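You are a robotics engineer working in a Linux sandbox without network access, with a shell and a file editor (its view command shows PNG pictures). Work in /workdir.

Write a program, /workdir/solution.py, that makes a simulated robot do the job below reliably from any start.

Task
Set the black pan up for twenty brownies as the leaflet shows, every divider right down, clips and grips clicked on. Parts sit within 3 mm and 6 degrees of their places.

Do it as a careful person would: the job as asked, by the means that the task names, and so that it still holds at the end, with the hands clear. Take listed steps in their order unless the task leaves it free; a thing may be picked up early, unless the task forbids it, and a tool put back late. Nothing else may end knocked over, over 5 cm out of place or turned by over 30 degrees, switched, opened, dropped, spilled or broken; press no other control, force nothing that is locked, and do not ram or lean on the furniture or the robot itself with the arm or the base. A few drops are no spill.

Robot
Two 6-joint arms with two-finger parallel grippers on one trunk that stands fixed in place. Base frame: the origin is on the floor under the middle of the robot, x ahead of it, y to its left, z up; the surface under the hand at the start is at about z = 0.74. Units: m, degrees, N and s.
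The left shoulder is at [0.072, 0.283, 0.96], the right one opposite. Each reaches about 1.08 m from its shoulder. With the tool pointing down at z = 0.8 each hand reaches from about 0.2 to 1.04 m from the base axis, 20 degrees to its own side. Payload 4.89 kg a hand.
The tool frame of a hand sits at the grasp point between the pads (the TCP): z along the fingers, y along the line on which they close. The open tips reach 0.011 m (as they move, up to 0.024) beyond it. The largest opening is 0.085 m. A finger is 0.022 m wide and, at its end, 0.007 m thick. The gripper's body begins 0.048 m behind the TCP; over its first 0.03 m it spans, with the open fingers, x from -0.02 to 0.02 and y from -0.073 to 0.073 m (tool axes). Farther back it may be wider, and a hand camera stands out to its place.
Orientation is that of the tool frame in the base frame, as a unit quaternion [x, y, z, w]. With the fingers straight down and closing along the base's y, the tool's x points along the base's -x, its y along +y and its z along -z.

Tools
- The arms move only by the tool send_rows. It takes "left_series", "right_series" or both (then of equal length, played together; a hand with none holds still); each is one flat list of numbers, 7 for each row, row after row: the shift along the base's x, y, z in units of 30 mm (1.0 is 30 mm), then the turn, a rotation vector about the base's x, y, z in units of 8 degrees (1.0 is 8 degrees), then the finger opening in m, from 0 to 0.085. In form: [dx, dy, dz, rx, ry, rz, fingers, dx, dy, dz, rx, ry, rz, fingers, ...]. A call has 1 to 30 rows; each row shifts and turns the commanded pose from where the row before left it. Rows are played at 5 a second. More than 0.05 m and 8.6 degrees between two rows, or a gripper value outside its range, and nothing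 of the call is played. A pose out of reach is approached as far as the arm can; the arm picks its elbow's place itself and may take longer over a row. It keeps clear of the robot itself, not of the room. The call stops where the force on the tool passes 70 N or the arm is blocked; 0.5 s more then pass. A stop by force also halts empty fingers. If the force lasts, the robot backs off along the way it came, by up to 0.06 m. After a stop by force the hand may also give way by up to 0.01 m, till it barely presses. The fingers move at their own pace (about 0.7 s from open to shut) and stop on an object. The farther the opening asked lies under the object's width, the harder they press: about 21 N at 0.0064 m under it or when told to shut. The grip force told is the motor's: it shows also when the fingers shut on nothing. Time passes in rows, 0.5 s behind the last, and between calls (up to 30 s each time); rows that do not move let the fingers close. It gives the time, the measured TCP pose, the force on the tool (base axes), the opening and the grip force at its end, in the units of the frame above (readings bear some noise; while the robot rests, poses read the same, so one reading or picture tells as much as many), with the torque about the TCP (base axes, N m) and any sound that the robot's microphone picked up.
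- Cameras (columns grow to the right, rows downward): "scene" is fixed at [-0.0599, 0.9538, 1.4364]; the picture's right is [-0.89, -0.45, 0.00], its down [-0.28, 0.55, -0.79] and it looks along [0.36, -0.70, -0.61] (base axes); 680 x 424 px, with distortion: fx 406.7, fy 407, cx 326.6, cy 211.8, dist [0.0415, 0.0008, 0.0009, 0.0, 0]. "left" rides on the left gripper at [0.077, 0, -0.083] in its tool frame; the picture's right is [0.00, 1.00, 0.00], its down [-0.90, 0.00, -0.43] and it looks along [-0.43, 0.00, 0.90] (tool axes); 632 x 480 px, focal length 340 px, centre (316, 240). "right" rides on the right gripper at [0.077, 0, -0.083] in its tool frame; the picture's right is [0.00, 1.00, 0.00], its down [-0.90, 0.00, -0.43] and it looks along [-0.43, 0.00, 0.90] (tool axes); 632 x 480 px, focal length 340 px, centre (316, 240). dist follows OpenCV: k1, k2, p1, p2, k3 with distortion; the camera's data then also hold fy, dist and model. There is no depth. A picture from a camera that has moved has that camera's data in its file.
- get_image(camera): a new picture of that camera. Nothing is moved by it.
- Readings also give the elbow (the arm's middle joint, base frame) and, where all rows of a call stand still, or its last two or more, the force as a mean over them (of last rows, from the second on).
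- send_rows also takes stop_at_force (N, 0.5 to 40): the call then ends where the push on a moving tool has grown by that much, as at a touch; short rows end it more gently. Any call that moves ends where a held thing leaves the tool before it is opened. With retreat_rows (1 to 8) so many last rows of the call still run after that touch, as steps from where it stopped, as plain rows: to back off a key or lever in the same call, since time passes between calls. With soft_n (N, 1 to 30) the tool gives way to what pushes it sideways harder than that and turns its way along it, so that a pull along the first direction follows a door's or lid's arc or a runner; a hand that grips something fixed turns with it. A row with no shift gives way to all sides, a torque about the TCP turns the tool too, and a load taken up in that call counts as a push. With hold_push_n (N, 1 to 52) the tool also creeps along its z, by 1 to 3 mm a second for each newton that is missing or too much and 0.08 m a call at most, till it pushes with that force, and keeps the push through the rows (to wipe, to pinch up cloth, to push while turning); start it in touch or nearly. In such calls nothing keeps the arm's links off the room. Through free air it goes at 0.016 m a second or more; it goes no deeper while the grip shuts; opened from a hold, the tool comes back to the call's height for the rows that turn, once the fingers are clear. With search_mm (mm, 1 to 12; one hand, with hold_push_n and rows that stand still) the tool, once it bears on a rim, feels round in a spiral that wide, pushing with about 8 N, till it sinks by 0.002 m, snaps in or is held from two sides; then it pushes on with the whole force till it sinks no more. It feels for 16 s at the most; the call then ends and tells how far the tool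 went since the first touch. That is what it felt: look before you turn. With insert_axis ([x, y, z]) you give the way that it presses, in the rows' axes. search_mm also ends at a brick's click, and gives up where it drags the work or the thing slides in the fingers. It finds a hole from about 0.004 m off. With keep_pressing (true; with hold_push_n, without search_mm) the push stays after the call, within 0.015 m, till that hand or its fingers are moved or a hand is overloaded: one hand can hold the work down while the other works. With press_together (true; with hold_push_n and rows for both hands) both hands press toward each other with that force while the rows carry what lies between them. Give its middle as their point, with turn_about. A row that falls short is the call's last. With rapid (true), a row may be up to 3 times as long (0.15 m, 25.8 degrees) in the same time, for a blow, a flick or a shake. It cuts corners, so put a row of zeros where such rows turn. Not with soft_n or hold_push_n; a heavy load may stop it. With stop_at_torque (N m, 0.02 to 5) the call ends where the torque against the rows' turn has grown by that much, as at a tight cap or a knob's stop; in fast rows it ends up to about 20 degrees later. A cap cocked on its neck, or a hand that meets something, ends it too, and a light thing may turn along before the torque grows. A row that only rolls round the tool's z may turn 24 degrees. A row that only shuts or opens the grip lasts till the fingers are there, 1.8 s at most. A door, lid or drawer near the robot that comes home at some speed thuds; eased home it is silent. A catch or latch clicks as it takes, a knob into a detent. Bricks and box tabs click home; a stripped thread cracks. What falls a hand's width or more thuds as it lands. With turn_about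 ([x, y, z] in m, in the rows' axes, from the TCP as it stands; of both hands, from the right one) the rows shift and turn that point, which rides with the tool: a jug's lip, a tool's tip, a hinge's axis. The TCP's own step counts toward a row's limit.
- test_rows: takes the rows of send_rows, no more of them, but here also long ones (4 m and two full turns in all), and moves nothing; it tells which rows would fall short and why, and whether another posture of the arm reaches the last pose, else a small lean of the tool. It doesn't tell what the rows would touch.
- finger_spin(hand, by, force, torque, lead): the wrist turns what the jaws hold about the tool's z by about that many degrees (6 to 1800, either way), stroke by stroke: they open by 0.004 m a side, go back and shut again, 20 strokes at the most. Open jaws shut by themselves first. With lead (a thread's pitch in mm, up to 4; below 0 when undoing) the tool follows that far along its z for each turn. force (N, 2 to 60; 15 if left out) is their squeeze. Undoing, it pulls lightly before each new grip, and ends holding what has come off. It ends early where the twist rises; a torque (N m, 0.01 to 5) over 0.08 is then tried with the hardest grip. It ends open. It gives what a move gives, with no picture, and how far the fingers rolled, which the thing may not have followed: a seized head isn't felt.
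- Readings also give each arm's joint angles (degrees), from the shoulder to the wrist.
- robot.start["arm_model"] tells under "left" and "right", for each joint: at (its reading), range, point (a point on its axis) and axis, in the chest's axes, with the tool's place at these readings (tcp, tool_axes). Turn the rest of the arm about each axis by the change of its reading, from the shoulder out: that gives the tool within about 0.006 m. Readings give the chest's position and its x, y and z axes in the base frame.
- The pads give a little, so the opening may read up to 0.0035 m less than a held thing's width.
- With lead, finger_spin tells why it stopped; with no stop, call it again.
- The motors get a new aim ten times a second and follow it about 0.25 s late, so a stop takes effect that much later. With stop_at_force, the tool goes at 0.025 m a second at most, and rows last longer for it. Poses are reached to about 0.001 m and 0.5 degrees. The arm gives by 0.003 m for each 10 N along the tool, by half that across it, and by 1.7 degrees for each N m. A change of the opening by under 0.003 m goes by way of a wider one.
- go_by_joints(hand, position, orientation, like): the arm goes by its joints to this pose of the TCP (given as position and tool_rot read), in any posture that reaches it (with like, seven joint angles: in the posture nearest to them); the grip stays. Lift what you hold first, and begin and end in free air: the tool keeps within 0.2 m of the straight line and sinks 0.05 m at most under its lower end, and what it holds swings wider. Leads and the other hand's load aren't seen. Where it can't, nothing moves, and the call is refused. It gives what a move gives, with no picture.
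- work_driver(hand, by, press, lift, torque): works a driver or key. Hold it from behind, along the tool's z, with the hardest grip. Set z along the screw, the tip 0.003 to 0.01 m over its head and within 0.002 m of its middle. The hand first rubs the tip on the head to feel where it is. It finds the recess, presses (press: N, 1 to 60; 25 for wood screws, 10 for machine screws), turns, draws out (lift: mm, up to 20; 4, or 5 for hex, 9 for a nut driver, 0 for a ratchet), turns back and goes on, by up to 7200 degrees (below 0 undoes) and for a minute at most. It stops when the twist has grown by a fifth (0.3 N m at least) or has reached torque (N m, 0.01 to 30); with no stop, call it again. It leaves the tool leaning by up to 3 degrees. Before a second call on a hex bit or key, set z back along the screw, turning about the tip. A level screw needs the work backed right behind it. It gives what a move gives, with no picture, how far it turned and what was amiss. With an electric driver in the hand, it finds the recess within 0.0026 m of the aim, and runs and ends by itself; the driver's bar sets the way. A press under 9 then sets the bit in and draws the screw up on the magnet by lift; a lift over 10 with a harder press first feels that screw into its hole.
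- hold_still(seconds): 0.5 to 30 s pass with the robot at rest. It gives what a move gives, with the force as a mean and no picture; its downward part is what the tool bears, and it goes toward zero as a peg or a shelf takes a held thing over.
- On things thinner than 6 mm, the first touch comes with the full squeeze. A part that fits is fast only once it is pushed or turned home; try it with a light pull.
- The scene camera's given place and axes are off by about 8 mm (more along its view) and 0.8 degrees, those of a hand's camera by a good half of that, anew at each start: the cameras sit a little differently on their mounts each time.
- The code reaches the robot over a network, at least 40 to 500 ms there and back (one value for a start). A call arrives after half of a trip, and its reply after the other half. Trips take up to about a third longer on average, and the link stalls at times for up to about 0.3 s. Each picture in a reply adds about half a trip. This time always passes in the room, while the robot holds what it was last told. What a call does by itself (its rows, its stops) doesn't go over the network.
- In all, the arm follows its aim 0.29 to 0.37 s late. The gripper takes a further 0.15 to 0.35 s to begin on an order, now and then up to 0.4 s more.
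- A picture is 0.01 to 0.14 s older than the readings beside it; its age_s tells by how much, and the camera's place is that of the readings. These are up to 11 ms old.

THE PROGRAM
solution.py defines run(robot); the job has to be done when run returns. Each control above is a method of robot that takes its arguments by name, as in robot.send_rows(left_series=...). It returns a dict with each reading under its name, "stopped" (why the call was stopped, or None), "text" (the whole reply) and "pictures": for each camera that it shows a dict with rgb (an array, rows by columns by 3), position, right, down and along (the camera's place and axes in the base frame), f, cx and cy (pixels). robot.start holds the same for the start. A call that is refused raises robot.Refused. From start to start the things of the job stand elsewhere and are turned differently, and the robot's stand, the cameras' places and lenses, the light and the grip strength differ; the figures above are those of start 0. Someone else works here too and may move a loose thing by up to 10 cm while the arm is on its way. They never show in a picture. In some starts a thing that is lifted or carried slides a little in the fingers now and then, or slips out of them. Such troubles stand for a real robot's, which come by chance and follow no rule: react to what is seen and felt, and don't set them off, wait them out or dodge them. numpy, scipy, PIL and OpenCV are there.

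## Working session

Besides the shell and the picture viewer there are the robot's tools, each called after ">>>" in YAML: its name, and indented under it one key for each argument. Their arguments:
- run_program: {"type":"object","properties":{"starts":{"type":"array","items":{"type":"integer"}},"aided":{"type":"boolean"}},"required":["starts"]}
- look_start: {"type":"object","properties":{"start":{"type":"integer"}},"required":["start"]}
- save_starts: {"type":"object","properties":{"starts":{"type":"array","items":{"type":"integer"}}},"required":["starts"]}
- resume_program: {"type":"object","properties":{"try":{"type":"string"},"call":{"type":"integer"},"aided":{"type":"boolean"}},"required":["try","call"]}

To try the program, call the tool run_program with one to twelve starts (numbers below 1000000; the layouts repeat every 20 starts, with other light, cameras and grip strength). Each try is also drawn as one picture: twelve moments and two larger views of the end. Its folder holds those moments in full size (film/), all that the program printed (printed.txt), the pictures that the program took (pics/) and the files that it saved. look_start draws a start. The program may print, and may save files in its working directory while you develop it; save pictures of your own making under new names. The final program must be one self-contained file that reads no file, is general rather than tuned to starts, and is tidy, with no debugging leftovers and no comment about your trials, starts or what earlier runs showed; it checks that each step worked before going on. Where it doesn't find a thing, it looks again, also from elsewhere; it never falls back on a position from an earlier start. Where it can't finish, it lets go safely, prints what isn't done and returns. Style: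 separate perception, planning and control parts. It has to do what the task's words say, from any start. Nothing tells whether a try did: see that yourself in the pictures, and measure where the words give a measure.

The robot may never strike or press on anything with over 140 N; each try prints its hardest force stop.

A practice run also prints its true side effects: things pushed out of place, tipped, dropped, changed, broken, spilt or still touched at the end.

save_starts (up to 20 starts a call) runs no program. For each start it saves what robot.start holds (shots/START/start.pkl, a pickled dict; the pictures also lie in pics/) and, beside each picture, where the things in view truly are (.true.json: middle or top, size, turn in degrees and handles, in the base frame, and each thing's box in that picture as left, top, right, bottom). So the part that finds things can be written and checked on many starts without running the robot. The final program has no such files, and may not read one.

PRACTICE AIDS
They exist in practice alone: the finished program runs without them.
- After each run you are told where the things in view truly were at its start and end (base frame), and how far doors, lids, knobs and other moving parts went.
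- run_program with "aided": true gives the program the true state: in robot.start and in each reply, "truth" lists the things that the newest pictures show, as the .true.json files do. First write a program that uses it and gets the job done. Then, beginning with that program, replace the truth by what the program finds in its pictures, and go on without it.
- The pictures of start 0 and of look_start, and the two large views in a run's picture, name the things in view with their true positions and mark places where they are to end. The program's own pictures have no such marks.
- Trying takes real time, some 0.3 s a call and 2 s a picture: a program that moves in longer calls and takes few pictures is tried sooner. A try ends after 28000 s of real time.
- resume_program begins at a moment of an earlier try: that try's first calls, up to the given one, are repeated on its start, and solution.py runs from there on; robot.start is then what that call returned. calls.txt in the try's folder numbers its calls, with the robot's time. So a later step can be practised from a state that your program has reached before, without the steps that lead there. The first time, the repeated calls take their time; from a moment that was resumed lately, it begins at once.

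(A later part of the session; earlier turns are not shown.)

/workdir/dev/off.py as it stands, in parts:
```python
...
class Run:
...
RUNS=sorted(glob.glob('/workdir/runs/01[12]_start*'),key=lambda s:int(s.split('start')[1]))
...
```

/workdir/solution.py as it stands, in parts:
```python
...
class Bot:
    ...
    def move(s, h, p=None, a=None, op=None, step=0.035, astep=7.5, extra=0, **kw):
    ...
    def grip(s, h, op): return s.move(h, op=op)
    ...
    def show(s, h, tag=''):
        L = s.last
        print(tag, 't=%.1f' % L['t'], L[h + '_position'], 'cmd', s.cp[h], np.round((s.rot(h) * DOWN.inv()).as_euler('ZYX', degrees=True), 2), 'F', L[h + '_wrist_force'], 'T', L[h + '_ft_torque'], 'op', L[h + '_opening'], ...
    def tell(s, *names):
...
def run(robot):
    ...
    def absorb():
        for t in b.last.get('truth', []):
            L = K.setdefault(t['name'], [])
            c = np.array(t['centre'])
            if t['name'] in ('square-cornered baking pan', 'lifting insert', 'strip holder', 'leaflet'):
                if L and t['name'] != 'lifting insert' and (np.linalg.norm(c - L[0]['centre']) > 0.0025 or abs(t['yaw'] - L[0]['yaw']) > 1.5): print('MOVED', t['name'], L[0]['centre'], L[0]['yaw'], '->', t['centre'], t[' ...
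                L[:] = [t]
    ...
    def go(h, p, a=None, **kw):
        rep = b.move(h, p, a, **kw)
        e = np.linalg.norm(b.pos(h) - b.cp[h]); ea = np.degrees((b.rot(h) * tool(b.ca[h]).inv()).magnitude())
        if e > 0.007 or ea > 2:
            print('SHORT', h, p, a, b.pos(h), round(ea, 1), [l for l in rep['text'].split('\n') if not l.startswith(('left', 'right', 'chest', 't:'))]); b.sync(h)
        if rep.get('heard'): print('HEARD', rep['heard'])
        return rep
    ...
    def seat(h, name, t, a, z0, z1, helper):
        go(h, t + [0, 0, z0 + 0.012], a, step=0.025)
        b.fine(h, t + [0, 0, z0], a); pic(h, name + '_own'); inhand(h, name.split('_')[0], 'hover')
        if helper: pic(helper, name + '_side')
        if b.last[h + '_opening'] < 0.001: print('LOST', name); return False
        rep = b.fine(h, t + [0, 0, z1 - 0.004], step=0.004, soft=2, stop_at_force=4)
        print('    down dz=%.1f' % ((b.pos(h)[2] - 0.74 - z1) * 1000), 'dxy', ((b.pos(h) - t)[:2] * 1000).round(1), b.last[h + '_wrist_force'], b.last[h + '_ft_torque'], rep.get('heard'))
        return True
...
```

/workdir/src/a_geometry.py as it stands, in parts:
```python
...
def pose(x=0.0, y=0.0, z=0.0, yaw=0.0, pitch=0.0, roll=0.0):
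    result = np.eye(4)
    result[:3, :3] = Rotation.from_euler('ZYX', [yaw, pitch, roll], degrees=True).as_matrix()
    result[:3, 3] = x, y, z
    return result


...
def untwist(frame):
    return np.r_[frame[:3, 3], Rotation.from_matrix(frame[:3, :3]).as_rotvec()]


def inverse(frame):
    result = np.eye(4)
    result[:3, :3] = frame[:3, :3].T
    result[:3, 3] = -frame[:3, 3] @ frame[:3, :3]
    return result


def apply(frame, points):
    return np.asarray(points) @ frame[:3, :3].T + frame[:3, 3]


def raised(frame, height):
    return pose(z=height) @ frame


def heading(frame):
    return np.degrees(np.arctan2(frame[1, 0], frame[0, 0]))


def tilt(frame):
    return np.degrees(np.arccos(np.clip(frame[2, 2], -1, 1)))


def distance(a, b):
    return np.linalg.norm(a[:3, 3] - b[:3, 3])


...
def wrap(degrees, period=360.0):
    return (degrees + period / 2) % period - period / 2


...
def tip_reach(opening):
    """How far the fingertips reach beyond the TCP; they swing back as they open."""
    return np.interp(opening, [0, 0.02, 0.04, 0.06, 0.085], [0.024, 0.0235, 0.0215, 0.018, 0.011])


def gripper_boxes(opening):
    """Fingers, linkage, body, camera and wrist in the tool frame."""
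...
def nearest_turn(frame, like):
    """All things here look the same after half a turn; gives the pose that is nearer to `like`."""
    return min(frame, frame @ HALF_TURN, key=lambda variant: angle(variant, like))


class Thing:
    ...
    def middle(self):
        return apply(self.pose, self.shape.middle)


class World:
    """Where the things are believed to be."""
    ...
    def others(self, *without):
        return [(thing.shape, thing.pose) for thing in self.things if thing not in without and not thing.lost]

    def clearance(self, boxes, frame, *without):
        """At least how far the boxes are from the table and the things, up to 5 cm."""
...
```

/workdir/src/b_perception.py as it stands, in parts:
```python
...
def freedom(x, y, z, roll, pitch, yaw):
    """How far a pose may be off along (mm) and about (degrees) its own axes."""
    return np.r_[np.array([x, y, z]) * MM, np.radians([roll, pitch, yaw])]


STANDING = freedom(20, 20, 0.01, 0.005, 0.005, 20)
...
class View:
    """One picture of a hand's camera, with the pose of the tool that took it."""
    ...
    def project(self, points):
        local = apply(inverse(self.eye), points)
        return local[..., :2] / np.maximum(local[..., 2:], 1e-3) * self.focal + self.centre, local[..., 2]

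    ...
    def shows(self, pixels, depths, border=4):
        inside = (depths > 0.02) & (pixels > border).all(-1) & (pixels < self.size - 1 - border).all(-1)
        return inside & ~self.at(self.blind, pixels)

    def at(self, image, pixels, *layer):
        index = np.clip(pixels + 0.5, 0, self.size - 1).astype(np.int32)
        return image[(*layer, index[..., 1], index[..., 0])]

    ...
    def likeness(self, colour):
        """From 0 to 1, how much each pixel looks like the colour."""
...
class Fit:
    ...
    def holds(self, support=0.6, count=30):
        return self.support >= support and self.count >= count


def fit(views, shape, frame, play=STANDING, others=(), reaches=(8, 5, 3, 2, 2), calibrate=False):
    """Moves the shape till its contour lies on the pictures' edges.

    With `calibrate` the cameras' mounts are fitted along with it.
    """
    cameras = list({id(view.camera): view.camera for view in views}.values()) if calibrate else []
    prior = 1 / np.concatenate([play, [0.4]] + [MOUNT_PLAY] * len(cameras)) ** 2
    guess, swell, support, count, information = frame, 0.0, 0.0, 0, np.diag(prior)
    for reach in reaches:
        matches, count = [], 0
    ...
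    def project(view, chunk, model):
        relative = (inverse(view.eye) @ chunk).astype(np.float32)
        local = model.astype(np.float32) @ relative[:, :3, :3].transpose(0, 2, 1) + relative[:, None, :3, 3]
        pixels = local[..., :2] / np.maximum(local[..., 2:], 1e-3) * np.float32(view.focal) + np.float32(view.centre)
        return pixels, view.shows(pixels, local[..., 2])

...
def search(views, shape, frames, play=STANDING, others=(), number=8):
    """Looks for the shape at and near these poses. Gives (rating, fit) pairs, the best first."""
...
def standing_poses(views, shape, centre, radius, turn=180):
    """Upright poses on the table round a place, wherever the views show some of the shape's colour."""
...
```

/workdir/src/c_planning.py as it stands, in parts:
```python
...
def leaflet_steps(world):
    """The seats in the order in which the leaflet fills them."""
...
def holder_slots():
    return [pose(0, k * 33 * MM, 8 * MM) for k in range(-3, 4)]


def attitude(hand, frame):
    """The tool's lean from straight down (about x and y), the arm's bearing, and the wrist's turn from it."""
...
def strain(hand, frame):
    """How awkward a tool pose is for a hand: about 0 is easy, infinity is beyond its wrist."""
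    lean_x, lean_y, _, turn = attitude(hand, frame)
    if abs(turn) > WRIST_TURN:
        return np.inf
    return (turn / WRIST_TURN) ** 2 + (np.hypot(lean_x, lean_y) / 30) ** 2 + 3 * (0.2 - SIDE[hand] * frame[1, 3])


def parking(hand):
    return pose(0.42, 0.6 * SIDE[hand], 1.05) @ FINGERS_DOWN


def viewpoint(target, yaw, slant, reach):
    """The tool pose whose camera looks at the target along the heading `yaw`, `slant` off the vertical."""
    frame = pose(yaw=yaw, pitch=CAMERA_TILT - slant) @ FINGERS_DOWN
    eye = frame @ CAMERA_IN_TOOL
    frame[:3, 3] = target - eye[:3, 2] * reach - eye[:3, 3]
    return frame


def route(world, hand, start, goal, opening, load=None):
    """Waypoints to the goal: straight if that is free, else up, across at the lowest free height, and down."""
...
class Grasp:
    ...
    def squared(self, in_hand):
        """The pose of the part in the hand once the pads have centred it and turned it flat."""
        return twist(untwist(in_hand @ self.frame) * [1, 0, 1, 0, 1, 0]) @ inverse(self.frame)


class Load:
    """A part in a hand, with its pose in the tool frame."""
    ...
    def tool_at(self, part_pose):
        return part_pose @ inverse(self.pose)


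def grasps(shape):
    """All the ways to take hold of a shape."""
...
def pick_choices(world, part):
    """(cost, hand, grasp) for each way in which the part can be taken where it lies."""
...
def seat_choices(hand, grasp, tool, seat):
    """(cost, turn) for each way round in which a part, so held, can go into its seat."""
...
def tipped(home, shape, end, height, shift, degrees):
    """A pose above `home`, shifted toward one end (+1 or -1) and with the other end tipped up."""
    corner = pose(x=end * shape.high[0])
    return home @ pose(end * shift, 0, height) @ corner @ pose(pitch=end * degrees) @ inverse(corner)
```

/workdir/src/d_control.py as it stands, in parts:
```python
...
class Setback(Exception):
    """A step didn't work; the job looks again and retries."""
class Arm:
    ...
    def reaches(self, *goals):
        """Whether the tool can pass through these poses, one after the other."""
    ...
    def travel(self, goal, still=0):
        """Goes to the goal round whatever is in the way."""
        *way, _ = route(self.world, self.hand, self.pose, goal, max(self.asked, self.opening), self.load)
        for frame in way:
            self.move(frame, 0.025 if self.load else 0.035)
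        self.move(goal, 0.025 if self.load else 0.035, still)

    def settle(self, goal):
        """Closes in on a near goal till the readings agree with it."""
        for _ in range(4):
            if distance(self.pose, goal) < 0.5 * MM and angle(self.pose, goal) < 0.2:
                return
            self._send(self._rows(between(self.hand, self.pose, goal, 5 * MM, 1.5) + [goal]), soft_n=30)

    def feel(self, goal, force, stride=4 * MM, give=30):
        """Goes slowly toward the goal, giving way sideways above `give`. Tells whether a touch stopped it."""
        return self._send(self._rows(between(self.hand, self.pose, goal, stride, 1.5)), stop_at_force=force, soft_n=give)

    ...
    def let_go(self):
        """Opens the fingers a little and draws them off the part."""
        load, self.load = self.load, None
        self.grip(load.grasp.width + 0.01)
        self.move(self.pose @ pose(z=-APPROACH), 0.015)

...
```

```bash
cd /workdir && cat >> src/b_perception.py <<'E'


def best_fit(views, shape, frame, play, others):
    """The best fit near a pose that may be a centimetre off."""
    fits = [fit(views, shape, frame, play, others, reaches=(4, 3, 2, 2))]
    if fits[0].support < 0.85:
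        fits += [fit(views, shape, frame, play, others, reaches=(12, 8, 5, 3, 2, 2))]
        fits += [result for _, result in search(views, shape, frame[None], play, others)]
    return max(fits, key=lambda result: result.support)


def recognise(views, world, thing, frames, play):
    """The pose, at or near one of these, at which the views show the thing; None if there is none."""
    for rating, result in search(views, thing.shape, frames, play, world.others(thing)):
        if rating > 0.2 and result.holds() and world.clearance(thing.shape.boxes, result.pose, thing) > -3 * MM:
            return result.pose
    return None


def brassiness(views, frame):
    """How much brass shows where a short divider at this pose would be."""
    shares = []
    for view in views:
        pixels, depths = view.project(apply(frame, SHORT.patches))
        shares += list(view.at(view.likeness('brass'), pixels)[view.shows(pixels, depths)])
    return np.mean(shares) if shares else 0.0
E
cat > src/e_job.py <<'E'


# ======================================================================================
# The job
# ======================================================================================

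ATTEMPTS = 6
TABLE_MIDDLE, TABLE_RADIUS = (0.48, 0.17), 0.55
OVERVIEWS = ((('left', 0.47, 0.5, 0), ('right', 0.45, -0.04, 0)),
             (('right', 0.45, -0.3, 0), ('right', 0.5, 0.1, 80), ('left', 0.45, 0.25, -80), ('left', 0.55, 0.68, 0)))
BARELY = freedom(0.7, 0.7, 0.3, 0.1, 0.1, 0.3)
IN_ITS_BASE = freedom(2, 2, 0.01, 0.005, 0.005, 1)
A_LITTLE = freedom(4, 4, 4, 3, 3, 3)
TIP_ANGLE, TIP_BIAS = 5, 2 * MM


class Job:
    def __init__(self, robot):
        self.world, readings = World(), dict(robot.start)
        left, right = (Arm(robot, hand, readings, self.world) for hand in HANDS)
        left.other, right.other = right, left
        self.arms = {'left': left, 'right': right}
        self.seats = leaflet_steps(self.world)

    # Looking ---------------------------------------------------------------------------

    def park(self, arm):
        if distance(arm.pose, parking(arm.hand)) > 0.02:
            arm.travel(parking(arm.hand))

    def use(self, hand):
        """That arm, with the other one out of its way."""
        self.park(self.arms[hand].other)
        return self.arms[hand]

    def aim(self, arm, target, yaws, slant, reach):
        """Turns the camera on the target along the first heading that the arm can take; tells whether it could."""
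        for extra, yaw in itertools.product((0, 0.07), yaws):
            tool = viewpoint(target, yaw, slant, reach + extra)
            if (np.isfinite(strain(arm.hand, tool)) and self.world.clearance(gripper_boxes(WIDE_OPEN), tool) > 0.03
                    and arm.reaches(tool)):
                arm.asked = WIDE_OPEN
                arm.travel(tool, still=2)
                return True
        return False

    def look_round(self, arm, target, directions):
        """Views of the target from those of the (heading, slant, distance) that the arm can take."""
        return [arm.look() for yaw, slant, reach in directions if self.aim(arm, target, [yaw], slant, reach)]

    def overview(self, spots):
        return [view for hand, x, y, yaw in spots
                for view in self.look_round(self.use(hand), np.array([x, y, TABLE_Z]), [(yaw, 0, 0.48)])]

    def refit(self, views, thing):
        """Corrects a thing's pose from good views of it."""
        standing = tilt(thing.pose) < 0.5 and abs(thing.pose[2, 3] - TABLE_Z) < 0.5 * MM
        play = IN_ITS_BASE if thing.on else STANDING if standing else A_LITTLE
        result = best_fit(views, thing.shape, thing.pose, play, self.world.others(thing))
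        if not result.holds():
            self.lose(thing)
        self.world.put(thing, result.pose)

    def confirm(self, views, thing):
        """Makes sure that whatever the views show of a thing is where it should be."""
        result = fit(views, thing.shape, thing.pose, BARELY, self.world.others(thing), reaches=(4, 3, 2))
        if result.count >= 25 and result.support < 0.35:
            self.lose(thing)

    def lose(self, thing):
        thing.lost, thing.on = True, None
        raise Setback(f'the {thing.shape.name} is not where it was')

    def spot(self, views, thing, centre, radius):
        """Searches the views for a thing; tells whether it shows."""
        frame = recognise(views, self.world, thing, standing_poses(views, thing.shape, centre, radius), STANDING)
        if frame is not None:
            self.world.put(thing, frame if thing.pose is None else nearest_turn(frame, thing.pose))
        return frame is not None

    def find(self, thing):
        """Looks for a lost thing, first round its last place and then all over the table."""
        if thing.pose is not None:
            place = np.r_[thing.middle[:2], TABLE_Z + 0.02]
            arm = self.use('left' if place[1] > 0.05 else 'right')
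            views = self.look_round(arm, place, [(-60, 15, 0.4), (0, 0, 0.42), (60, 15, 0.4)])
            if self.spot(views, thing, place, 0.2):
                return
        views = []
        for spots in OVERVIEWS:
            views += self.overview(spots)
            if self.spot(views, thing, TABLE_MIDDLE, TABLE_RADIUS):
                return
        raise Setback(f'the {thing.shape.name} is nowhere to be seen')

    def survey(self):
        """Finds the pan, calibrates both cameras on it, and finds everything else."""
        world, pan = self.world, self.world.pan
        overview = self.overview(OVERVIEWS[0])
        if not self.spot(overview, pan, TABLE_MIDDLE, 0.3):
            self.find(pan)
        along, views = wrap(heading(pan.pose) - 90, 180), []
        for hand in ('right', 'left'):
            views += self.look_round(self.use(hand), pan.middle, [(along - 90, 0, 0.27), (along, 25, 0.36),
                                                                  (along + 90, 0, 0.27), (along + 90, 30, 0.36)])
        result = fit(views + overview, PAN, pan.pose, reaches=(14, 10, 6, 4, 3, 2, 2), calibrate=True)
        if not result.holds(0.75):
            self.lose(pan)
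        world.put(pan, result.pose)
        for thing in world.things:
            if thing.lost and thing.shape not in (LONG, SHORT) and not self.spot(overview, thing, TABLE_MIDDLE, TABLE_RADIUS):
                self.find(thing)
        self.read_holder()

    def read_holder(self):
        """Notes which slots hold the brass dividers and which the steel ones."""
        world, holder = self.world, self.world.holder
        across = wrap(heading(holder.pose) - 90, 180)
        views = self.look_round(self.use('right' if holder.middle[1] < 0.1 else 'left'), holder.middle,
                                [(across, 20, 0.33), (across + 90, 0, 0.33)])
        self.refit(views, holder)
        slots = sorted((holder.pose @ slot for slot in holder_slots()), key=lambda slot: brassiness(views, slot))
        for divider, slot in zip([thing for thing in world.things if thing.shape in (LONG, SHORT)], slots):
            world.put(divider, slot)
            divider.on = holder
        self.refit(views, holder)

    def review_pan(self, arm):
        """Measures the pan and the insert in it from above, and gives the views."""
        pan, insert = self.world.pan, self.world.insert
        across = wrap(heading(pan.pose) - 90, 180)
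        if not self.aim(arm, pan.middle, [across, across + 90, across - 90], 5, 0.3):
            raise Setback('the pan cannot be seen from above')
        views = [arm.look()]
        self.refit(views, pan)
        if insert.on is pan:
            self.refit(views, insert)
        return views

    # Taking ----------------------------------------------------------------------------

    def choose(self, seat):
        """The free part for a seat: one that has strayed goes first, else the nearest."""
        taken = [other.part for other in self.seats]
        free = [thing for thing in self.world.things if thing.shape is seat.shape and thing not in taken]
        return min(free, key=lambda thing: (thing.on is not None, distance(thing.pose, seat.pose)))

    def plan(self, part, seat):
        """An arm, a grasp and a way round with which the part gets from where it is into its seat."""
        for _, hand, grasp in pick_choices(self.world, part):
            tool = part.pose @ grasp.frame
            for _, turn in seat_choices(hand, grasp, tool, seat) if grasp.roll == 0 else ():
                there = seat.pose @ turn @ grasp.frame
                if self.use(hand).reaches(raised(tool, 0.08), tool, raised(tool, 0.08), raised(there, 0.1), there):
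                    return self.arms[hand], grasp, turn
        raise Setback(f'the {part.shape.name} cannot be reached')

    def pick(self, arm, part, grasp):
        witness = part.on or part
        yaw = heading(part.pose @ grasp.frame @ FINGERS_DOWN)
        if self.aim(arm, witness.middle, [yaw, 0, yaw + 180], 10, 0.19 if witness.shape in (CLIP, GRIP) else 0.33):
            self.refit([arm.look()], witness)
        tool = part.pose @ grasp.frame
        arm.asked = grasp.opening
        arm.travel(tool @ pose(z=-APPROACH))
        arm.settle(tool @ pose(z=-APPROACH + 5 * MM))
        arm.feel(tool, 5)
        held = distance(arm.pose, tool) < 3 * MM
        if held:
            tool = arm.pose
            arm.grip(0)
            held = max(grasp.width * 0.45, grasp.width - 4 * MM) < arm.opening < grasp.width + 2 * MM
        try:
            if not held:
                self.lose(part)
            in_hand = grasp.squared(inverse(tool) @ part.pose)
            self.world.put(part, arm.pose @ in_hand)
            self.confirm([arm.look()], witness)
        except Setback:
            arm.grip(grasp.opening)
            arm.move(arm.pose @ pose(z=-APPROACH), 0.015)
            raise
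        part.on, arm.load = None, Load(part, grasp, in_hand)
        arm.feel(raised(arm.pose, 0.02), 15)

    def weigh_up(self, arm, views):
        """Measures how the part sits in the fingers."""
        load = arm.load
        closing = np.abs(load.grasp.frame[:3, 1])
        play = freedom(*(5 - 4 * closing), *(1 + 3 * closing))
        result = best_fit(views, load.part.shape, arm.pose @ load.pose, play, self.world.others(load.part))
        if result.holds(count=15):
            load.pose = inverse(arm.pose) @ result.pose
            self.world.put(load.part, result.pose)

    # Seating ---------------------------------------------------------------------------

    def height_left(self, arm, home):
        return apply(inverse(home) @ arm.pose @ arm.load.pose, [0, 0, 0])[2]

    def lean_in(self, arm, seat, home):
        """Dips one end in, feels for the wall at that end, levels the part and lowers it."""
        load, shape = arm.load, seat.shape
        end = -1 if load.grasp.frame[0, 3] > 0 else 1

        def tool(height, shift, degrees):
            return load.tool_at(tipped(home, shape, end, height, shift, degrees))

        dipped = seat.lip - 5 * MM
        arm.settle(tool(seat.lip + 6 * MM, -TIP_BIAS, TIP_ANGLE))
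        if arm.feel(tool(dipped, -TIP_BIAS, TIP_ANGLE), 2, stride=2 * MM):
            return False
        arm.feel(tool(dipped, 6 * MM, TIP_ANGLE), 1.5, stride=0.6 * MM)
        shift = end * apply(inverse(home) @ arm.pose @ load.pose, [end * shape.high[0], 0, 0])[0] - shape.high[0] - 0.5 * MM
        if arm.feel(tool(dipped, shift, 0), 3, stride=2 * MM):
            return False
        arm.feel(tool(-4 * MM, shift, 0), 4, give=2)
        return self.height_left(arm, home) < 13 * MM

    def slot_in(self, arm, seat, home):
        """Lowers a short divider till the fingers stand on the long ones; it drops the rest when let go."""
        arm.settle(arm.load.tool_at(raised(home, seat.lip + 6 * MM)))
        arm.feel(arm.load.tool_at(raised(home, 14 * MM)), 4, give=2)
        return self.height_left(arm, home) < 28 * MM

    def click_on(self, arm, seat, home):
        arm.settle(arm.load.tool_at(raised(home, seat.lip + 4 * MM)))
        arm.sounds = ''
        arm.feel(arm.load.tool_at(raised(home, -8 * MM)), 9, stride=2 * MM, give=2)
        return 'snap' in arm.sounds

    def press_down(self, arm, home):
        """Presses on a divider's top edge with the shut fingers; tells whether it is right down."""
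        tool = nearest_turn(home @ pose(z=40 * MM + tip_reach(0)) @ FINGERS_DOWN, arm.pose)
        arm.grip(0)
        arm.feel(raised(tool, -4 * MM), 6, give=2)
        height = arm.pose[2, 3] - tool[2, 3]
        arm.move(raised(arm.pose, APPROACH))
        return abs(height) < 2.2 * MM

    def place(self, arm, seat, turn):
        load, world = arm.load, self.world
        part = load.part
        method = {INSERT: self.lean_in, LONG: self.lean_in, SHORT: self.slot_in}.get(seat.shape, self.click_on)
        for _ in range(3):
            arm.travel(load.tool_at(raised(seat.pose @ turn, seat.lip + 0.018)), still=2)
            views = [arm.look()]
            if seat.shape is INSERT:
                views.append(arm.other.look())
            if seat.shape not in (LONG, SHORT):
                self.weigh_up(arm, views)
            self.confirm(views, world.pan)
            home = seat.pose @ turn
            if method(arm, seat, home):
                break
            arm.feel(raised(arm.pose, seat.lip + 0.018 - self.height_left(arm, home)), 15)
        else:
            raise Setback(f'the {part.shape.name} does not go in')
        arm.let_go()
        world.put(part, home)
        if seat.shape in (LONG, SHORT) and not self.press_down(arm, home):
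            self.lose(part)
        part.on = seat.base
        self.refit(self.review_pan(arm), part)
        seat.part = part

    def fill(self, seat):
        for thing in self.world.things:
            if thing.lost:
                self.find(thing)
        part = self.choose(seat)
        arm, grasp, turn = self.plan(part, seat)
        if seat.shape is INSERT:
            toward = heading(seat.pose @ turn) + (0 if grasp.frame[0, 3] > 0 else 180)
            self.aim(arm.other, apply(seat.pose @ turn, [-0.25 * grasp.frame[0, 3], 0, 0.073]), [toward], 45, 0.36)
        self.pick(arm, part, grasp)
        self.place(arm, seat, turn)

    def attempt(self, step, *arguments):
        for _ in range(ATTEMPTS):
            try:
                step(*arguments)
                return True
            except Setback as setback:
                print('Setback:', setback)
                for arm in self.arms.values():
                    if arm.load:
                        return False
        return False

    def run(self):
        if self.attempt(self.survey):
            all(self.attempt(self.fill, seat) for seat in self.seats)
        for arm in self.arms.values():
            self.park(arm)
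        missing = [seat.shape.name for seat in self.seats if seat.part is None]
        print('Not in place: ' + ', '.join(missing) if missing else 'The pan is set up.')


def run(robot):
    Job(robot).run()
E
cat > dev/debug.py <<'E'


# ---- development harness (not part of the program) ----
import pickle as _pk, traceback as _tb, time as _time
np.set_printoptions(precision=1, suppress=True, linewidth=220)
_LOG = open('log.txt', 'w'); _N = [0]; _J = [None]; _TRUTH = {}
def log(*a):
    print('%6.1f' % _J[0].arms['left'].readings['t'], *a, file=_LOG); _LOG.flush()
def _e(T):
    u = untwist(T); return np.r_[u[:3] * 1000, np.degrees(u[3:])]
_KEY = {'pan': 'baking pan', 'insert': 'insert', 'holder': 'holder'}
def _true(thing):
    L = [t for t in _J[0].arms['left'].readings.get('truth') or [] if _KEY.get(thing.shape.name, thing.shape.name) in t['name']]
    if not L or thing.pose is None: return ''
    t = min(L, key=lambda t: np.linalg.norm(t['centre'] - thing.middle))
    return 'err %s yaw %.1f tilt %.1f/%s' % ((thing.middle - t['centre']) * 1000, wrap(heading(thing.pose) - t['yaw'], 90), tilt(thing.pose), t['tilt'])
_look = Arm.look
def look(self):
    get = self.robot.get_image; keep = {}
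    reply = get(camera=self.hand); self.readings.update(reply); p = reply['pictures'][self.hand]
    other = (self.other.pose, gripper_boxes(self.other.opening))
    v = View(self.camera, p, self.pose[:3, 3], self.opening, other)
    _N[0] += 1; v.n = _N[0]
    ok, png = cv2.imencode('.png', p['rgb'][..., ::-1]); open('%03d.png' % _N[0], 'wb').write(png.tobytes())
    _pk.dump(dict(pic={k: x for k, x in p.items() if k != 'rgb'}, hand=self.hand, tcp=self.pose[:3, 3], opening=self.opening, other=other, truth=reply.get('truth'),
                  mount=self.camera.mount, white=self.camera.white, t=reply['t'],
                  world=[(t.shape.name, t.pose, t.lost, self.world.things.index(t.on) if t.on else None) for t in self.world.things]), open('%03d.pkl' % _N[0], 'wb'))
    log('   pic', _N[0], self.hand)
    return v
Arm.look = look
def _wrap(cls, name, before=None, after=None):
    f = getattr(cls, name)
    def g(self, *a, **k):
        s = before(self, *a, **k) if before else None
        try: r = f(self, *a, **k)
        except Setback as e:
            if not getattr(e, 'seen', 0): log('SETBACK in', name, e); e.seen = 1
            raise
        if after: after(self, s, r, *a, **k)
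        return r
    setattr(cls, name, g)
_FITS = []
_fit0 = fit
def fit(*a, **k):
    r = _fit0(*a, **k); _FITS.append(r); return r
def _sup(): return ' '.join('%.2f/%d' % (f.support, f.count) for f in sorted(_FITS, key=lambda f: -f.support)[:2])
def _clear(self, *a, **k): _FITS.clear()
def _b_refit(self, views, thing, *a, **k): _FITS.clear(); return thing.pose.copy()
_wrap(Job, 'refit', _b_refit, lambda self, s, r, views, thing, *a, **k: log('  refit', thing.shape.name, _sup(), _e(inverse(s) @ thing.pose), _true(thing)))
_wrap(Job, 'confirm', _clear, lambda self, s, r, views, thing: log('  confirm', thing.shape.name, _sup(), _true(thing)))
_wrap(Job, 'spot', lambda self, *a, **k: (_FITS.clear(), _time.time())[1], lambda self, s, r, views, thing, *a, **k: log('  spot', thing.shape.name, r, _sup(), _true(thing), '%.0fs' % (_time.time() - s)))
_wrap(Job, 'lose', lambda self, thing: log('  lose', thing.shape.name, _sup(), _true(thing)))
_wrap(Job, 'weigh_up', lambda self, arm, *a: (_FITS.clear(), arm.load.pose.copy())[1], lambda self, s, r, arm, *a: log('  inhand', _sup(), _e(inverse(s) @ arm.load.pose), _true(arm.load.part)))
_wrap(Job, 'fill', lambda self, seat: log('== fill', seat.shape.name, seat.frame[:3, 3] * 1000))
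_wrap(Job, 'find', lambda self, thing: log(' find', thing.shape.name))
_wrap(Job, 'pick', lambda self, arm, part, g, *a, **k: log(' pick', arm.hand, part.shape.name, part.middle * 1000, 'roll', g.roll, 'at', g.frame[:3, 3] * 1000, 'att', attitude(arm.hand, part.pose @ g.frame)),
      lambda self, s, r, arm, part, g, *a, **k: log('  held', arm.opening, arm.readings[arm.hand + '_finger_force'], _e(arm.load.pose @ g.frame)))
for _m in ('lean_in', 'slot_in', 'click_on'):
    _wrap(Job, _m, None, lambda self, s, r, arm, seat, home, *a, _m=_m: log(' ', _m, r, _e(inverse(home) @ arm.pose @ arm.load.pose), arm.sounds))
_wrap(Job, 'press_down', None, lambda self, s, r, arm, home, *a: log('  press', r))
_wrap(Arm, 'feel', None, lambda self, s, r, goal, force, *a, **k: log('    feel', force, r, _e(inverse(goal) @ self.pose), self.readings[self.hand + '_wrist_force'], self.readings[self.hand + '_ft_torque']))
_wrap(Arm, 'settle', lambda self, goal: self.readings['t'], lambda self, s, r, goal: log('    settle %.1fs' % (self.readings['t'] - s), _e(inverse(goal) @ self.pose)))
_wrap(Arm, 'move', None, None)
_wrap(Arm, 'reaches', None, lambda self, s, r, *g: r or log('    no reach', self.hand, g[-1][:3, 3] * 1000, attitude(self.hand, g[-1])))
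def run(robot):
    _J[0] = job = Job(robot)
    try: job.run() if 'experiment' not in globals() else experiment(job, robot)
    except Exception: print(_tb.format_exc()[-900:]); log(_tb.format_exc())
E
cat > dev/mk.sh <<'E'
#!/bin/bash
# mk.sh [debug [experiment.py]]
cd /workdir; cat src/*.py > solution.py
[ -n "$1" ] && cat dev/debug.py >> solution.py
[ -n "$2" ] && cat $2 >> solution.py
python3 -c "import ast;ast.parse(open('solution.py').read())" && wc -l solution.py
E
chmod +x dev/mk.sh; dev/mk.sh d; python3 - <<'E'
exec(open('/workdir/solution.py').read().split('# ---- development')[0])
import time
for s in (INSERT,LONG,SHORT,CLIP,GRIP): print(s.name,len(grasps(s)))
w=World(); w.put(w.pan,pose(0.5,0.15,0.74,-92)); w.put(w.holder,pose(0.45,-0.2,0.74,-80)); w.put(w.insert,pose(0.5,0.55,0.74,30))
for t,s in zip(w.things[3:10],holder_slots()[::-1]): w.put(t,w.holder.pose@s)
w.put(w.things[10],pose(0.3,0.1,0.74,20))
np.set_printoptions(precision=3,suppress=True)
for t in (w.insert,w.things[3],w.things[7],w.things[10]):
    t0=time.time(); C=pick_choices(w,t); print(t.shape.name,len(C),time.time()-t0,[(round(c,2),h,g.frame[:3,3],attitude(h,t.pose@g.frame).round()) for c,h,g in C[:3]])
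p=w.things[3]; c,h,g=pick_choices(w,p)[0]; L=Load(p,g,inverse(g.frame)); t0=time.time()
print([f[:3,3] for f in route(w,h,raised(p.pose@g.frame,0.02),L.tool_at(w.pan.pose@pose(0,0.046,0.067)),0.002,L)],time.time()-t0)
E
```

```text
1238 solution.py
insert 40
long divider 240
short divider 240
rim clip 400
handle grip 400
insert 80 0.21698427200317383 [(np.float64(-0.93), 'left', array([ 0.118, -0.   ,  0.079]), array([ 0.,  0., 33., 87.])), (np.float64(-0.89), 'left', array([0.118, 0.   , 0.079]), array([ -0.,  -0.,  33., -93.])), (np.float64(-0.74), 'left', array([0.118, 0.006, 0.078]), array([-13.,  -8.,  40.,  80.]))]
long divider 200 1.2541568279266357 [(np.float64(0.36), 'right', array([ 0.   , -0.   ,  0.044]), array([ 0.,  0., 12., 88.])), (np.float64(0.38), 'right', array([-0.   ,  0.   ,  0.044]), array([ -0.,  -0.,  12., -92.])), (np.float64(0.56), 'right', array([0.006, 0.   , 0.043]), array([ 15.,   3.,   4., -84.]))]
short divider 200 1.6608786582946777 [(np.float64(0.28), 'right', array([ 0.   , -0.   ,  0.046]), array([ 0.,  0., 12., 88.])), (np.float64(0.31), 'right', array([-0.   ,  0.   ,  0.046]), array([ -0.,  -0.,  12., -92.])), (np.float64(0.48), 'right', array([0.006, 0.   , 0.046]), array([ 15.,   3.,   2., -82.]))]
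rim clip 196 0.6324796676635742 [(np.float64(0.41), 'left', array([-0.   ,  0.   ,  0.026]), array([  0.,  -0., -34.,  54.])), (np.float64(0.63), 'left', array([0.006, 0.   , 0.028]), array([ -5.,  14., -26.,  46.])), (np.float64(0.71), 'left', array([-0.006,  0.   ,  0.028]), array([  5., -14., -43.,  63.]))]
[array([ 0.547, -0.183,  0.862]), array([0.546, 0.148, 0.862]), array([0.546, 0.148, 0.851])] 0.11606240272521973
```

>>> run_program:
  starts: [0,5]
  aided: true

```text
start 0: the program ran to its end; ended at 6 s after 4 calls; force stops 0; side effects: none; picture: runs/013_start0/film.png
truly, at the start (base frame, m): square-cornered baking pan middle [0.481, 0.126, 0.768], turned -94.0 degrees; lifting insert middle [0.419, 0.584, 0.78], turned 31.0 degrees; long divider middle [0.437, -0.198, 0.768], turned -77.0 degrees; long divider middle [0.469, -0.19, 0.768], turned -77.0 degrees; long divider middle [0.501, -0.183, 0.768], turned -77.0 degrees; short divider middle [0.309, -0.229, 0.768], turned -77.0 degrees; short divider middle [0.341, -0.221, 0.768], turned -77.0 degrees; short divider middle [0.373, -0.213, 0.768], turned -77.0 degrees; short divider middle [0.405, -0.206, 0.768], turned -77.0 degrees; rim clip middle [0.288, 0.225, 0.748], turned -68.0 degrees; handle grip middle [0.318, 0.314, 0.749], turned 180.0 degrees; rim clip middle [0.316, 0.146, 0.748], turned -156.0 degrees; handle grip middle [0.307, -0.037, 0.749], turned -134.0 degrees; leaflet middle [0.736, 0.079, 0.873], turned -92.0 degrees; strip holder middle [0.405, -0.206, 0.751], turned -77.0 degrees
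truly, at the end (base frame, m): square-cornered baking pan middle [0.481, 0.126, 0.768], turned -94.0 degrees; lifting insert middle [0.419, 0.584, 0.78], turned 31.0 degrees; long divider middle [0.437, -0.198, 0.768], turned -77.0 degrees; long divider middle [0.469, -0.19, 0.768], turned -77.0 degrees; long divider middle [0.501, -0.183, 0.768], turned -77.0 degrees; short divider middle [0.309, -0.229, 0.768], turned -77.0 degrees; short divider middle [0.341, -0.221, 0.768], turned -77.0 degrees; short divider middle [0.373, -0.213, 0.768], turned -77.0 degrees; short divider middle [0.405, -0.206, 0.768], turned -77.0 degrees; rim clip middle [0.288, 0.225, 0.748], turned -68.0 degrees; handle grip middle [0.318, 0.314, 0.749], turned 180.0 degrees; rim clip middle [0.316, 0.146, 0.748], turned -156.0 degrees; handle grip middle [0.307, -0.037, 0.749], turned -134.0 degrees
robot)
         ~~~~~~~^^
  File "solution.py", line 1161, in run
    if self.attempt(self.survey):
       ~~~~~~~~~~~~^^^^^^^^^^^^^
  File "solution.py", line 1151, in attempt
    step(*arguments)
    ~~~~^^^^^^^^^^^^
  File "solution.py", line 968, in survey
    overview = self.overview(OVERVIEWS[0])
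  File "solution.py", line 922, in overview
    for view in self.look_round(self.use(hand), np.array([x, y, TABLE_Z]), [(yaw, 0, 0.48)])]
                ~~~~~~~~~~~~~~~^^^^^^^^^^^^^^^^^^^^^^^^^^^^^^^^^^^^^^^^^^^^^^^^^^^^^^^^^^^^^
  File "solution.py", line 918, in look_round
    return [arm.look() for yaw, slant, reach in directions if self.aim(arm, target, [yaw], slant, reach)]
            ~~~~~~~~^^
  File "solution.py", line 1196, in look
    mount=self.camera.mount, white=self.camera.white, t=reply['t'],
                                                        ~~~~~^^^^^
KeyError: 't'

start 5: the program ran to its end; ended at 7 s after 4 calls; force stops 0; side effects: none; picture: runs/013_start5/film.png
truly, at the start (base frame, m): square-cornered baking pan middle [0.446, 0.125, 0.768], turned -93.0 degrees; lifting insert middle [0.449, 0.552, 0.78], turned 104.0 degrees; long divider middle [0.362, -0.202, 0.768], turned -88.0 degrees; long divider middle [0.395, -0.2, 0.768], turned -88.0 degrees; long divider middle [0.428, -0.199, 0.768], turned -88.0 degrees; short divider middle [0.263, -0.206, 0.768], turned -88.0 degrees; short divider middle [0.296, -0.204, 0.768], turned -88.0 degrees; short divider middle [0.329, -0.203, 0.768], turned -88.0 degrees; rim clip middle [0.283, 0.193, 0.748], turned -77.0 degrees; handle grip middle [0.371, 0.378, 0.749], turned -101.0 degrees; rim clip middle [0.274, 0.077, 0.748], turned -139.0 degrees; handle grip middle [0.266, -0.06, 0.749], turned -100.0 degrees; leaflet middle [0.744, 0.053, 0.873], turned -95.0 degrees; strip holder middle [0.329, -0.203, 0.751], turned -88.0 degrees
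truly, at the end (base frame, m): square-cornered baking pan middle [0.446, 0.125, 0.768], turned -93.0 degrees; lifting insert middle [0.449, 0.552, 0.78], turned 104.0 degrees; long divider middle [0.362, -0.202, 0.768], turned -88.0 degrees; long divider middle [0.395, -0.2, 0.768], turned -88.0 degrees; long divider middle [0.428, -0.199, 0.768], turned -88.0 degrees; short divider middle [0.296, -0.204, 0.768], turned -88.0 degrees; short divider middle [0.329, -0.203, 0.768], turned -88.0 degrees; rim clip middle [0.283, 0.193, 0.748], turned -77.0 degrees; handle grip middle [0.371, 0.378, 0.749], turned -101.0 degrees; rim clip middle [0.274, 0.077, 0.748], turned -139.0 degrees; handle grip middle [0.266, -0.06, 0.749], turned -100.0 degrees
robot)
         ~~~~~~~^^
  File "solution.py", line 1161, in run
    if self.attempt(self.survey):
       ~~~~~~~~~~~~^^^^^^^^^^^^^
  File "solution.py", line 1151, in attempt
    step(*arguments)
    ~~~~^^^^^^^^^^^^
  File "solution.py", line 968, in survey
    overview = self.overview(OVERVIEWS[0])
  File "solution.py", line 922, in overview
    for view in self.look_round(self.use(hand), np.array([x, y, TABLE_Z]), [(yaw, 0, 0.48)])]
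                ~~~~~~~~~~~~~~~^^^^^^^^^^^^^^^^^^^^^^^^^^^^^^^^^^^^^^^^^^^^^^^^^^^^^^^^^^^^^
  File "solution.py", line 918, in look_round
    return [arm.look() for yaw, slant, reach in directions if self.aim(arm, target, [yaw], slant, reach)]
            ~~~~~~~~^^
  File "solution.py", line 1196, in look
    mount=self.camera.mount, white=self.camera.white, t=reply['t'],
                                                        ~~~~~^^^^^
KeyError: 't'
```

```bash
cd /workdir && wc -l src/* && python3 - <<'E'
exec(open('/workdir/dev/off.py').read())
r=Run(RUNS[5]); np.set_printoptions(precision=3)
for f in sorted(glob.glob(r.d+'/0[01]*.pkl'))[:19]:
    p=pickle.load(open(f,'rb')); v=r.load(f)
    print(f[-16:],((v.tool@CAMERA_IN_TOOL)[:3,3]-p['position'])@v.tool[:3,:3]*1000,p['position'],p.get('age_s'), p['right'])
print(p.keys())
E
```

```text
  261 src/a_geometry.py
  334 src/b_perception.py
  171 src/c_planning.py
  103 src/d_control.py
  301 src/e_job.py
 1170 total
/001_surveyL.pkl [ 0.495  0.43  -0.967] [0.468 0.498 1.217] 0.041 [-0.001  1.     0.005]
/002_surveyR.pkl [-0.459  0.046  0.39 ] [ 0.446 -0.039  1.219] 0.015 [-0.001  1.     0.001]
t6/003_calr0.pkl [-0.173  0.248  0.471] [0.551 0.183 1.049] 0.021 [ 0.999  0.054 -0.001]
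t6/004_calr1.pkl [-0.086 -0.042  0.494] [0.397 0.173 1.104] 0.035 [-0.049  0.999  0.003]
t6/005_calr2.pkl [-0.366 -0.123  0.543] [0.551 0.18  1.05 ] 0.035 [-0.999 -0.051 -0.   ]
t6/006_calr3.pkl [ 0.079 -0.056  0.61 ] [ 0.562 -0.001  1.087] 0.015 [-0.999 -0.05  -0.001]
t6/007_call0.pkl [ 0.675  0.219 -0.851] [0.548 0.181 1.048] 0.037 [0.999 0.053 0.003]
t6/008_call1.pkl [ 0.085  0.15  -0.889] [0.398 0.171 1.103] 0.041 [-0.052  0.999  0.001]
t6/009_call2.pkl [ 0.208 -0.177 -1.013] [0.551 0.177 1.05 ] 0.021 [-0.999 -0.05  -0.002]
t6/010_call3.pkl [-0.288  0.142 -0.499] [ 0.561 -0.003  1.088] 0.017 [-0.999 -0.052 -0.004]
6/011_watchR.pkl [0.244 0.097 0.734] [ 0.566 -0.103  1.073] 0.038 [-0.999 -0.05   0.001]
012_ins_look.pkl [ 0.247  0.468 -1.019] [0.508 0.53  1.111] 0.02 [0.293 0.956 0.002]
13_ins_hover.pkl [-0.166  0.636 -1.132] [0.47  0.666 0.97 ] 0.043 [0.291 0.957 0.001]
6/014_ins_at.pkl [ 0.046  0.356 -0.849] [0.471 0.667 0.9  ] 0.026 [0.291 0.957 0.001]
015_ins_held.pkl [ 0.183  0.271 -1.227] [0.472 0.667 0.982] 0.025 [0.291 0.957 0.003]
_lifting_own.pkl [-0.375  0.169 -0.829] [0.468 0.295 0.97 ] 0.016 [-0.047  0.999 -0.017]
lifting_side.pkl [0.213 0.115 0.642] [ 0.566 -0.103  1.073] 0.047 [-0.999 -0.05   0.001]
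18_ins_after.pkl [ 0.416  0.06  -0.633] [0.549 0.18  1.076] 0.02 [-0.048  0.999  0.001]
6/019_watchL.pkl [-0.429  0.335 -0.726] [0.349 0.363 1.137] 0.03 [0.67  0.742 0.005]
dict_keys(['position', 'right', 'down', 'along', 'f', 'cx', 'cy', 'age_s', 'rgb', 'hand', 'truth', 'last', 'cp', 'ca'])
```

```bash
cd /workdir && sed -i "s/t=reply\['t'\],/t=self.readings['t'],/" dev/debug.py && dev/mk.sh d
```

```text
1238 solution.py
```

>>> run_program:
  starts: [0,5]
  aided: true

```text
start 0: the program ran to its end; ended at 688 s after 421 calls; force stops 0; side effects: none; picture: runs/014_start0/film.png
truly, at the start (base frame, m): square-cornered baking pan middle [0.481, 0.126, 0.768], turned -94.0 degrees; lifting insert middle [0.419, 0.584, 0.78], turned 31.0 degrees; long divider middle [0.437, -0.198, 0.768], turned -77.0 degrees; long divider middle [0.469, -0.19, 0.768], turned -77.0 degrees; long divider middle [0.501, -0.183, 0.768], turned -77.0 degrees; short divider middle [0.309, -0.229, 0.768], turned -77.0 degrees; short divider middle [0.341, -0.221, 0.768], turned -77.0 degrees; short divider middle [0.373, -0.213, 0.768], turned -77.0 degrees; short divider middle [0.405, -0.206, 0.768], turned -77.0 degrees; rim clip middle [0.288, 0.225, 0.748], turned -68.0 degrees; handle grip middle [0.318, 0.314, 0.749], turned 180.0 degrees; rim clip middle [0.316, 0.146, 0.748], turned -156.0 degrees; handle grip middle [0.307, -0.037, 0.749], turned -134.0 degrees; leaflet middle [0.736, 0.079, 0.873], turned -92.0 degrees; strip holder middle [0.405, -0.206, 0.751], turned -77.0 degrees
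truly, at the end (base frame, m): square-cornered baking pan middle [0.481, 0.126, 0.768], turned -94.0 degrees; lifting insert middle [0.481, 0.124, 0.787], turned -94.0 degrees; long divider middle [0.436, 0.128, 0.77], turned -94.0 degrees; long divider middle [0.482, 0.124, 0.77], turned -94.0 degrees; long divider middle [0.528, 0.122, 0.77], turned -94.0 degrees; short divider middle [0.476, 0.056, 0.77], turned -4.0 degrees; short divider middle [0.48, 0.102, 0.77], turned -4.0 degrees; short divider middle [0.484, 0.147, 0.77], turned -4.0 degrees; short divider middle [0.487, 0.193, 0.77], turned -4.0 degrees; rim clip middle [0.577, 0.119, 0.799], turned -93.0 degrees; handle grip middle [0.492, 0.278, 0.797], turned 86.0 degrees; rim clip middle [0.385, 0.133, 0.799], turned -94.0 degrees; handle grip middle [0.47, -0.026, 0.797], turned -94.0 degrees
Setback: the insert slipped out of the fingers
The pan is set up.

start 5: the program ran to its end; ended at 558 s after 170 calls; force stops 0; side effects: none; picture: runs/014_start5/film.png
truly, at the start (base frame, m): square-cornered baking pan middle [0.446, 0.125, 0.768], turned -93.0 degrees; lifting insert middle [0.449, 0.552, 0.78], turned 104.0 degrees; long divider middle [0.362, -0.202, 0.768], turned -88.0 degrees; long divider middle [0.395, -0.2, 0.768], turned -88.0 degrees; long divider middle [0.428, -0.199, 0.768], turned -88.0 degrees; short divider middle [0.263, -0.206, 0.768], turned -88.0 degrees; short divider middle [0.296, -0.204, 0.768], turned -88.0 degrees; short divider middle [0.329, -0.203, 0.768], turned -88.0 degrees; rim clip middle [0.283, 0.193, 0.748], turned -77.0 degrees; handle grip middle [0.371, 0.378, 0.749], turned -101.0 degrees; rim clip middle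 [0.274, 0.077, 0.748], turned -139.0 degrees; handle grip middle [0.266, -0.06, 0.749], turned -100.0 degrees; leaflet middle [0.744, 0.053, 0.873], turned -95.0 degrees; strip holder middle [0.329, -0.203, 0.751], turned -88.0 degrees
truly, at the end (base frame, m): square-cornered baking pan middle [0.446, 0.125, 0.768], turned -93.0 degrees; lifting insert middle [0.449, 0.552, 0.78], turned 104.0 degrees; long divider middle [0.362, -0.202, 0.768], turned -88.0 degrees; long divider middle [0.395, -0.2, 0.768], turned -88.0 degrees; long divider middle [0.428, -0.199, 0.768], turned -88.0 degrees; short divider middle [0.296, -0.204, 0.768], turned -88.0 degrees; short divider middle [0.329, -0.203, 0.768], turned -88.0 degrees; rim clip middle [0.283, 0.193, 0.748], turned -77.0 degrees; handle grip middle [0.371, 0.378, 0.749], turned -101.0 degrees
Setback: the pan is nowhere to be seen
Setback: the pan is nowhere to be seen
Setback: the pan is nowhere to be seen
Setback: the pan is nowhere to be seen
Setback: the pan is nowhere to be seen
Setback: the pan is nowhere to be seen
Not in place: insert, long divider, long divider, long divider, short divider, short divider, short divider, short divider, rim clip, rim clip, handle grip, handle grip
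```

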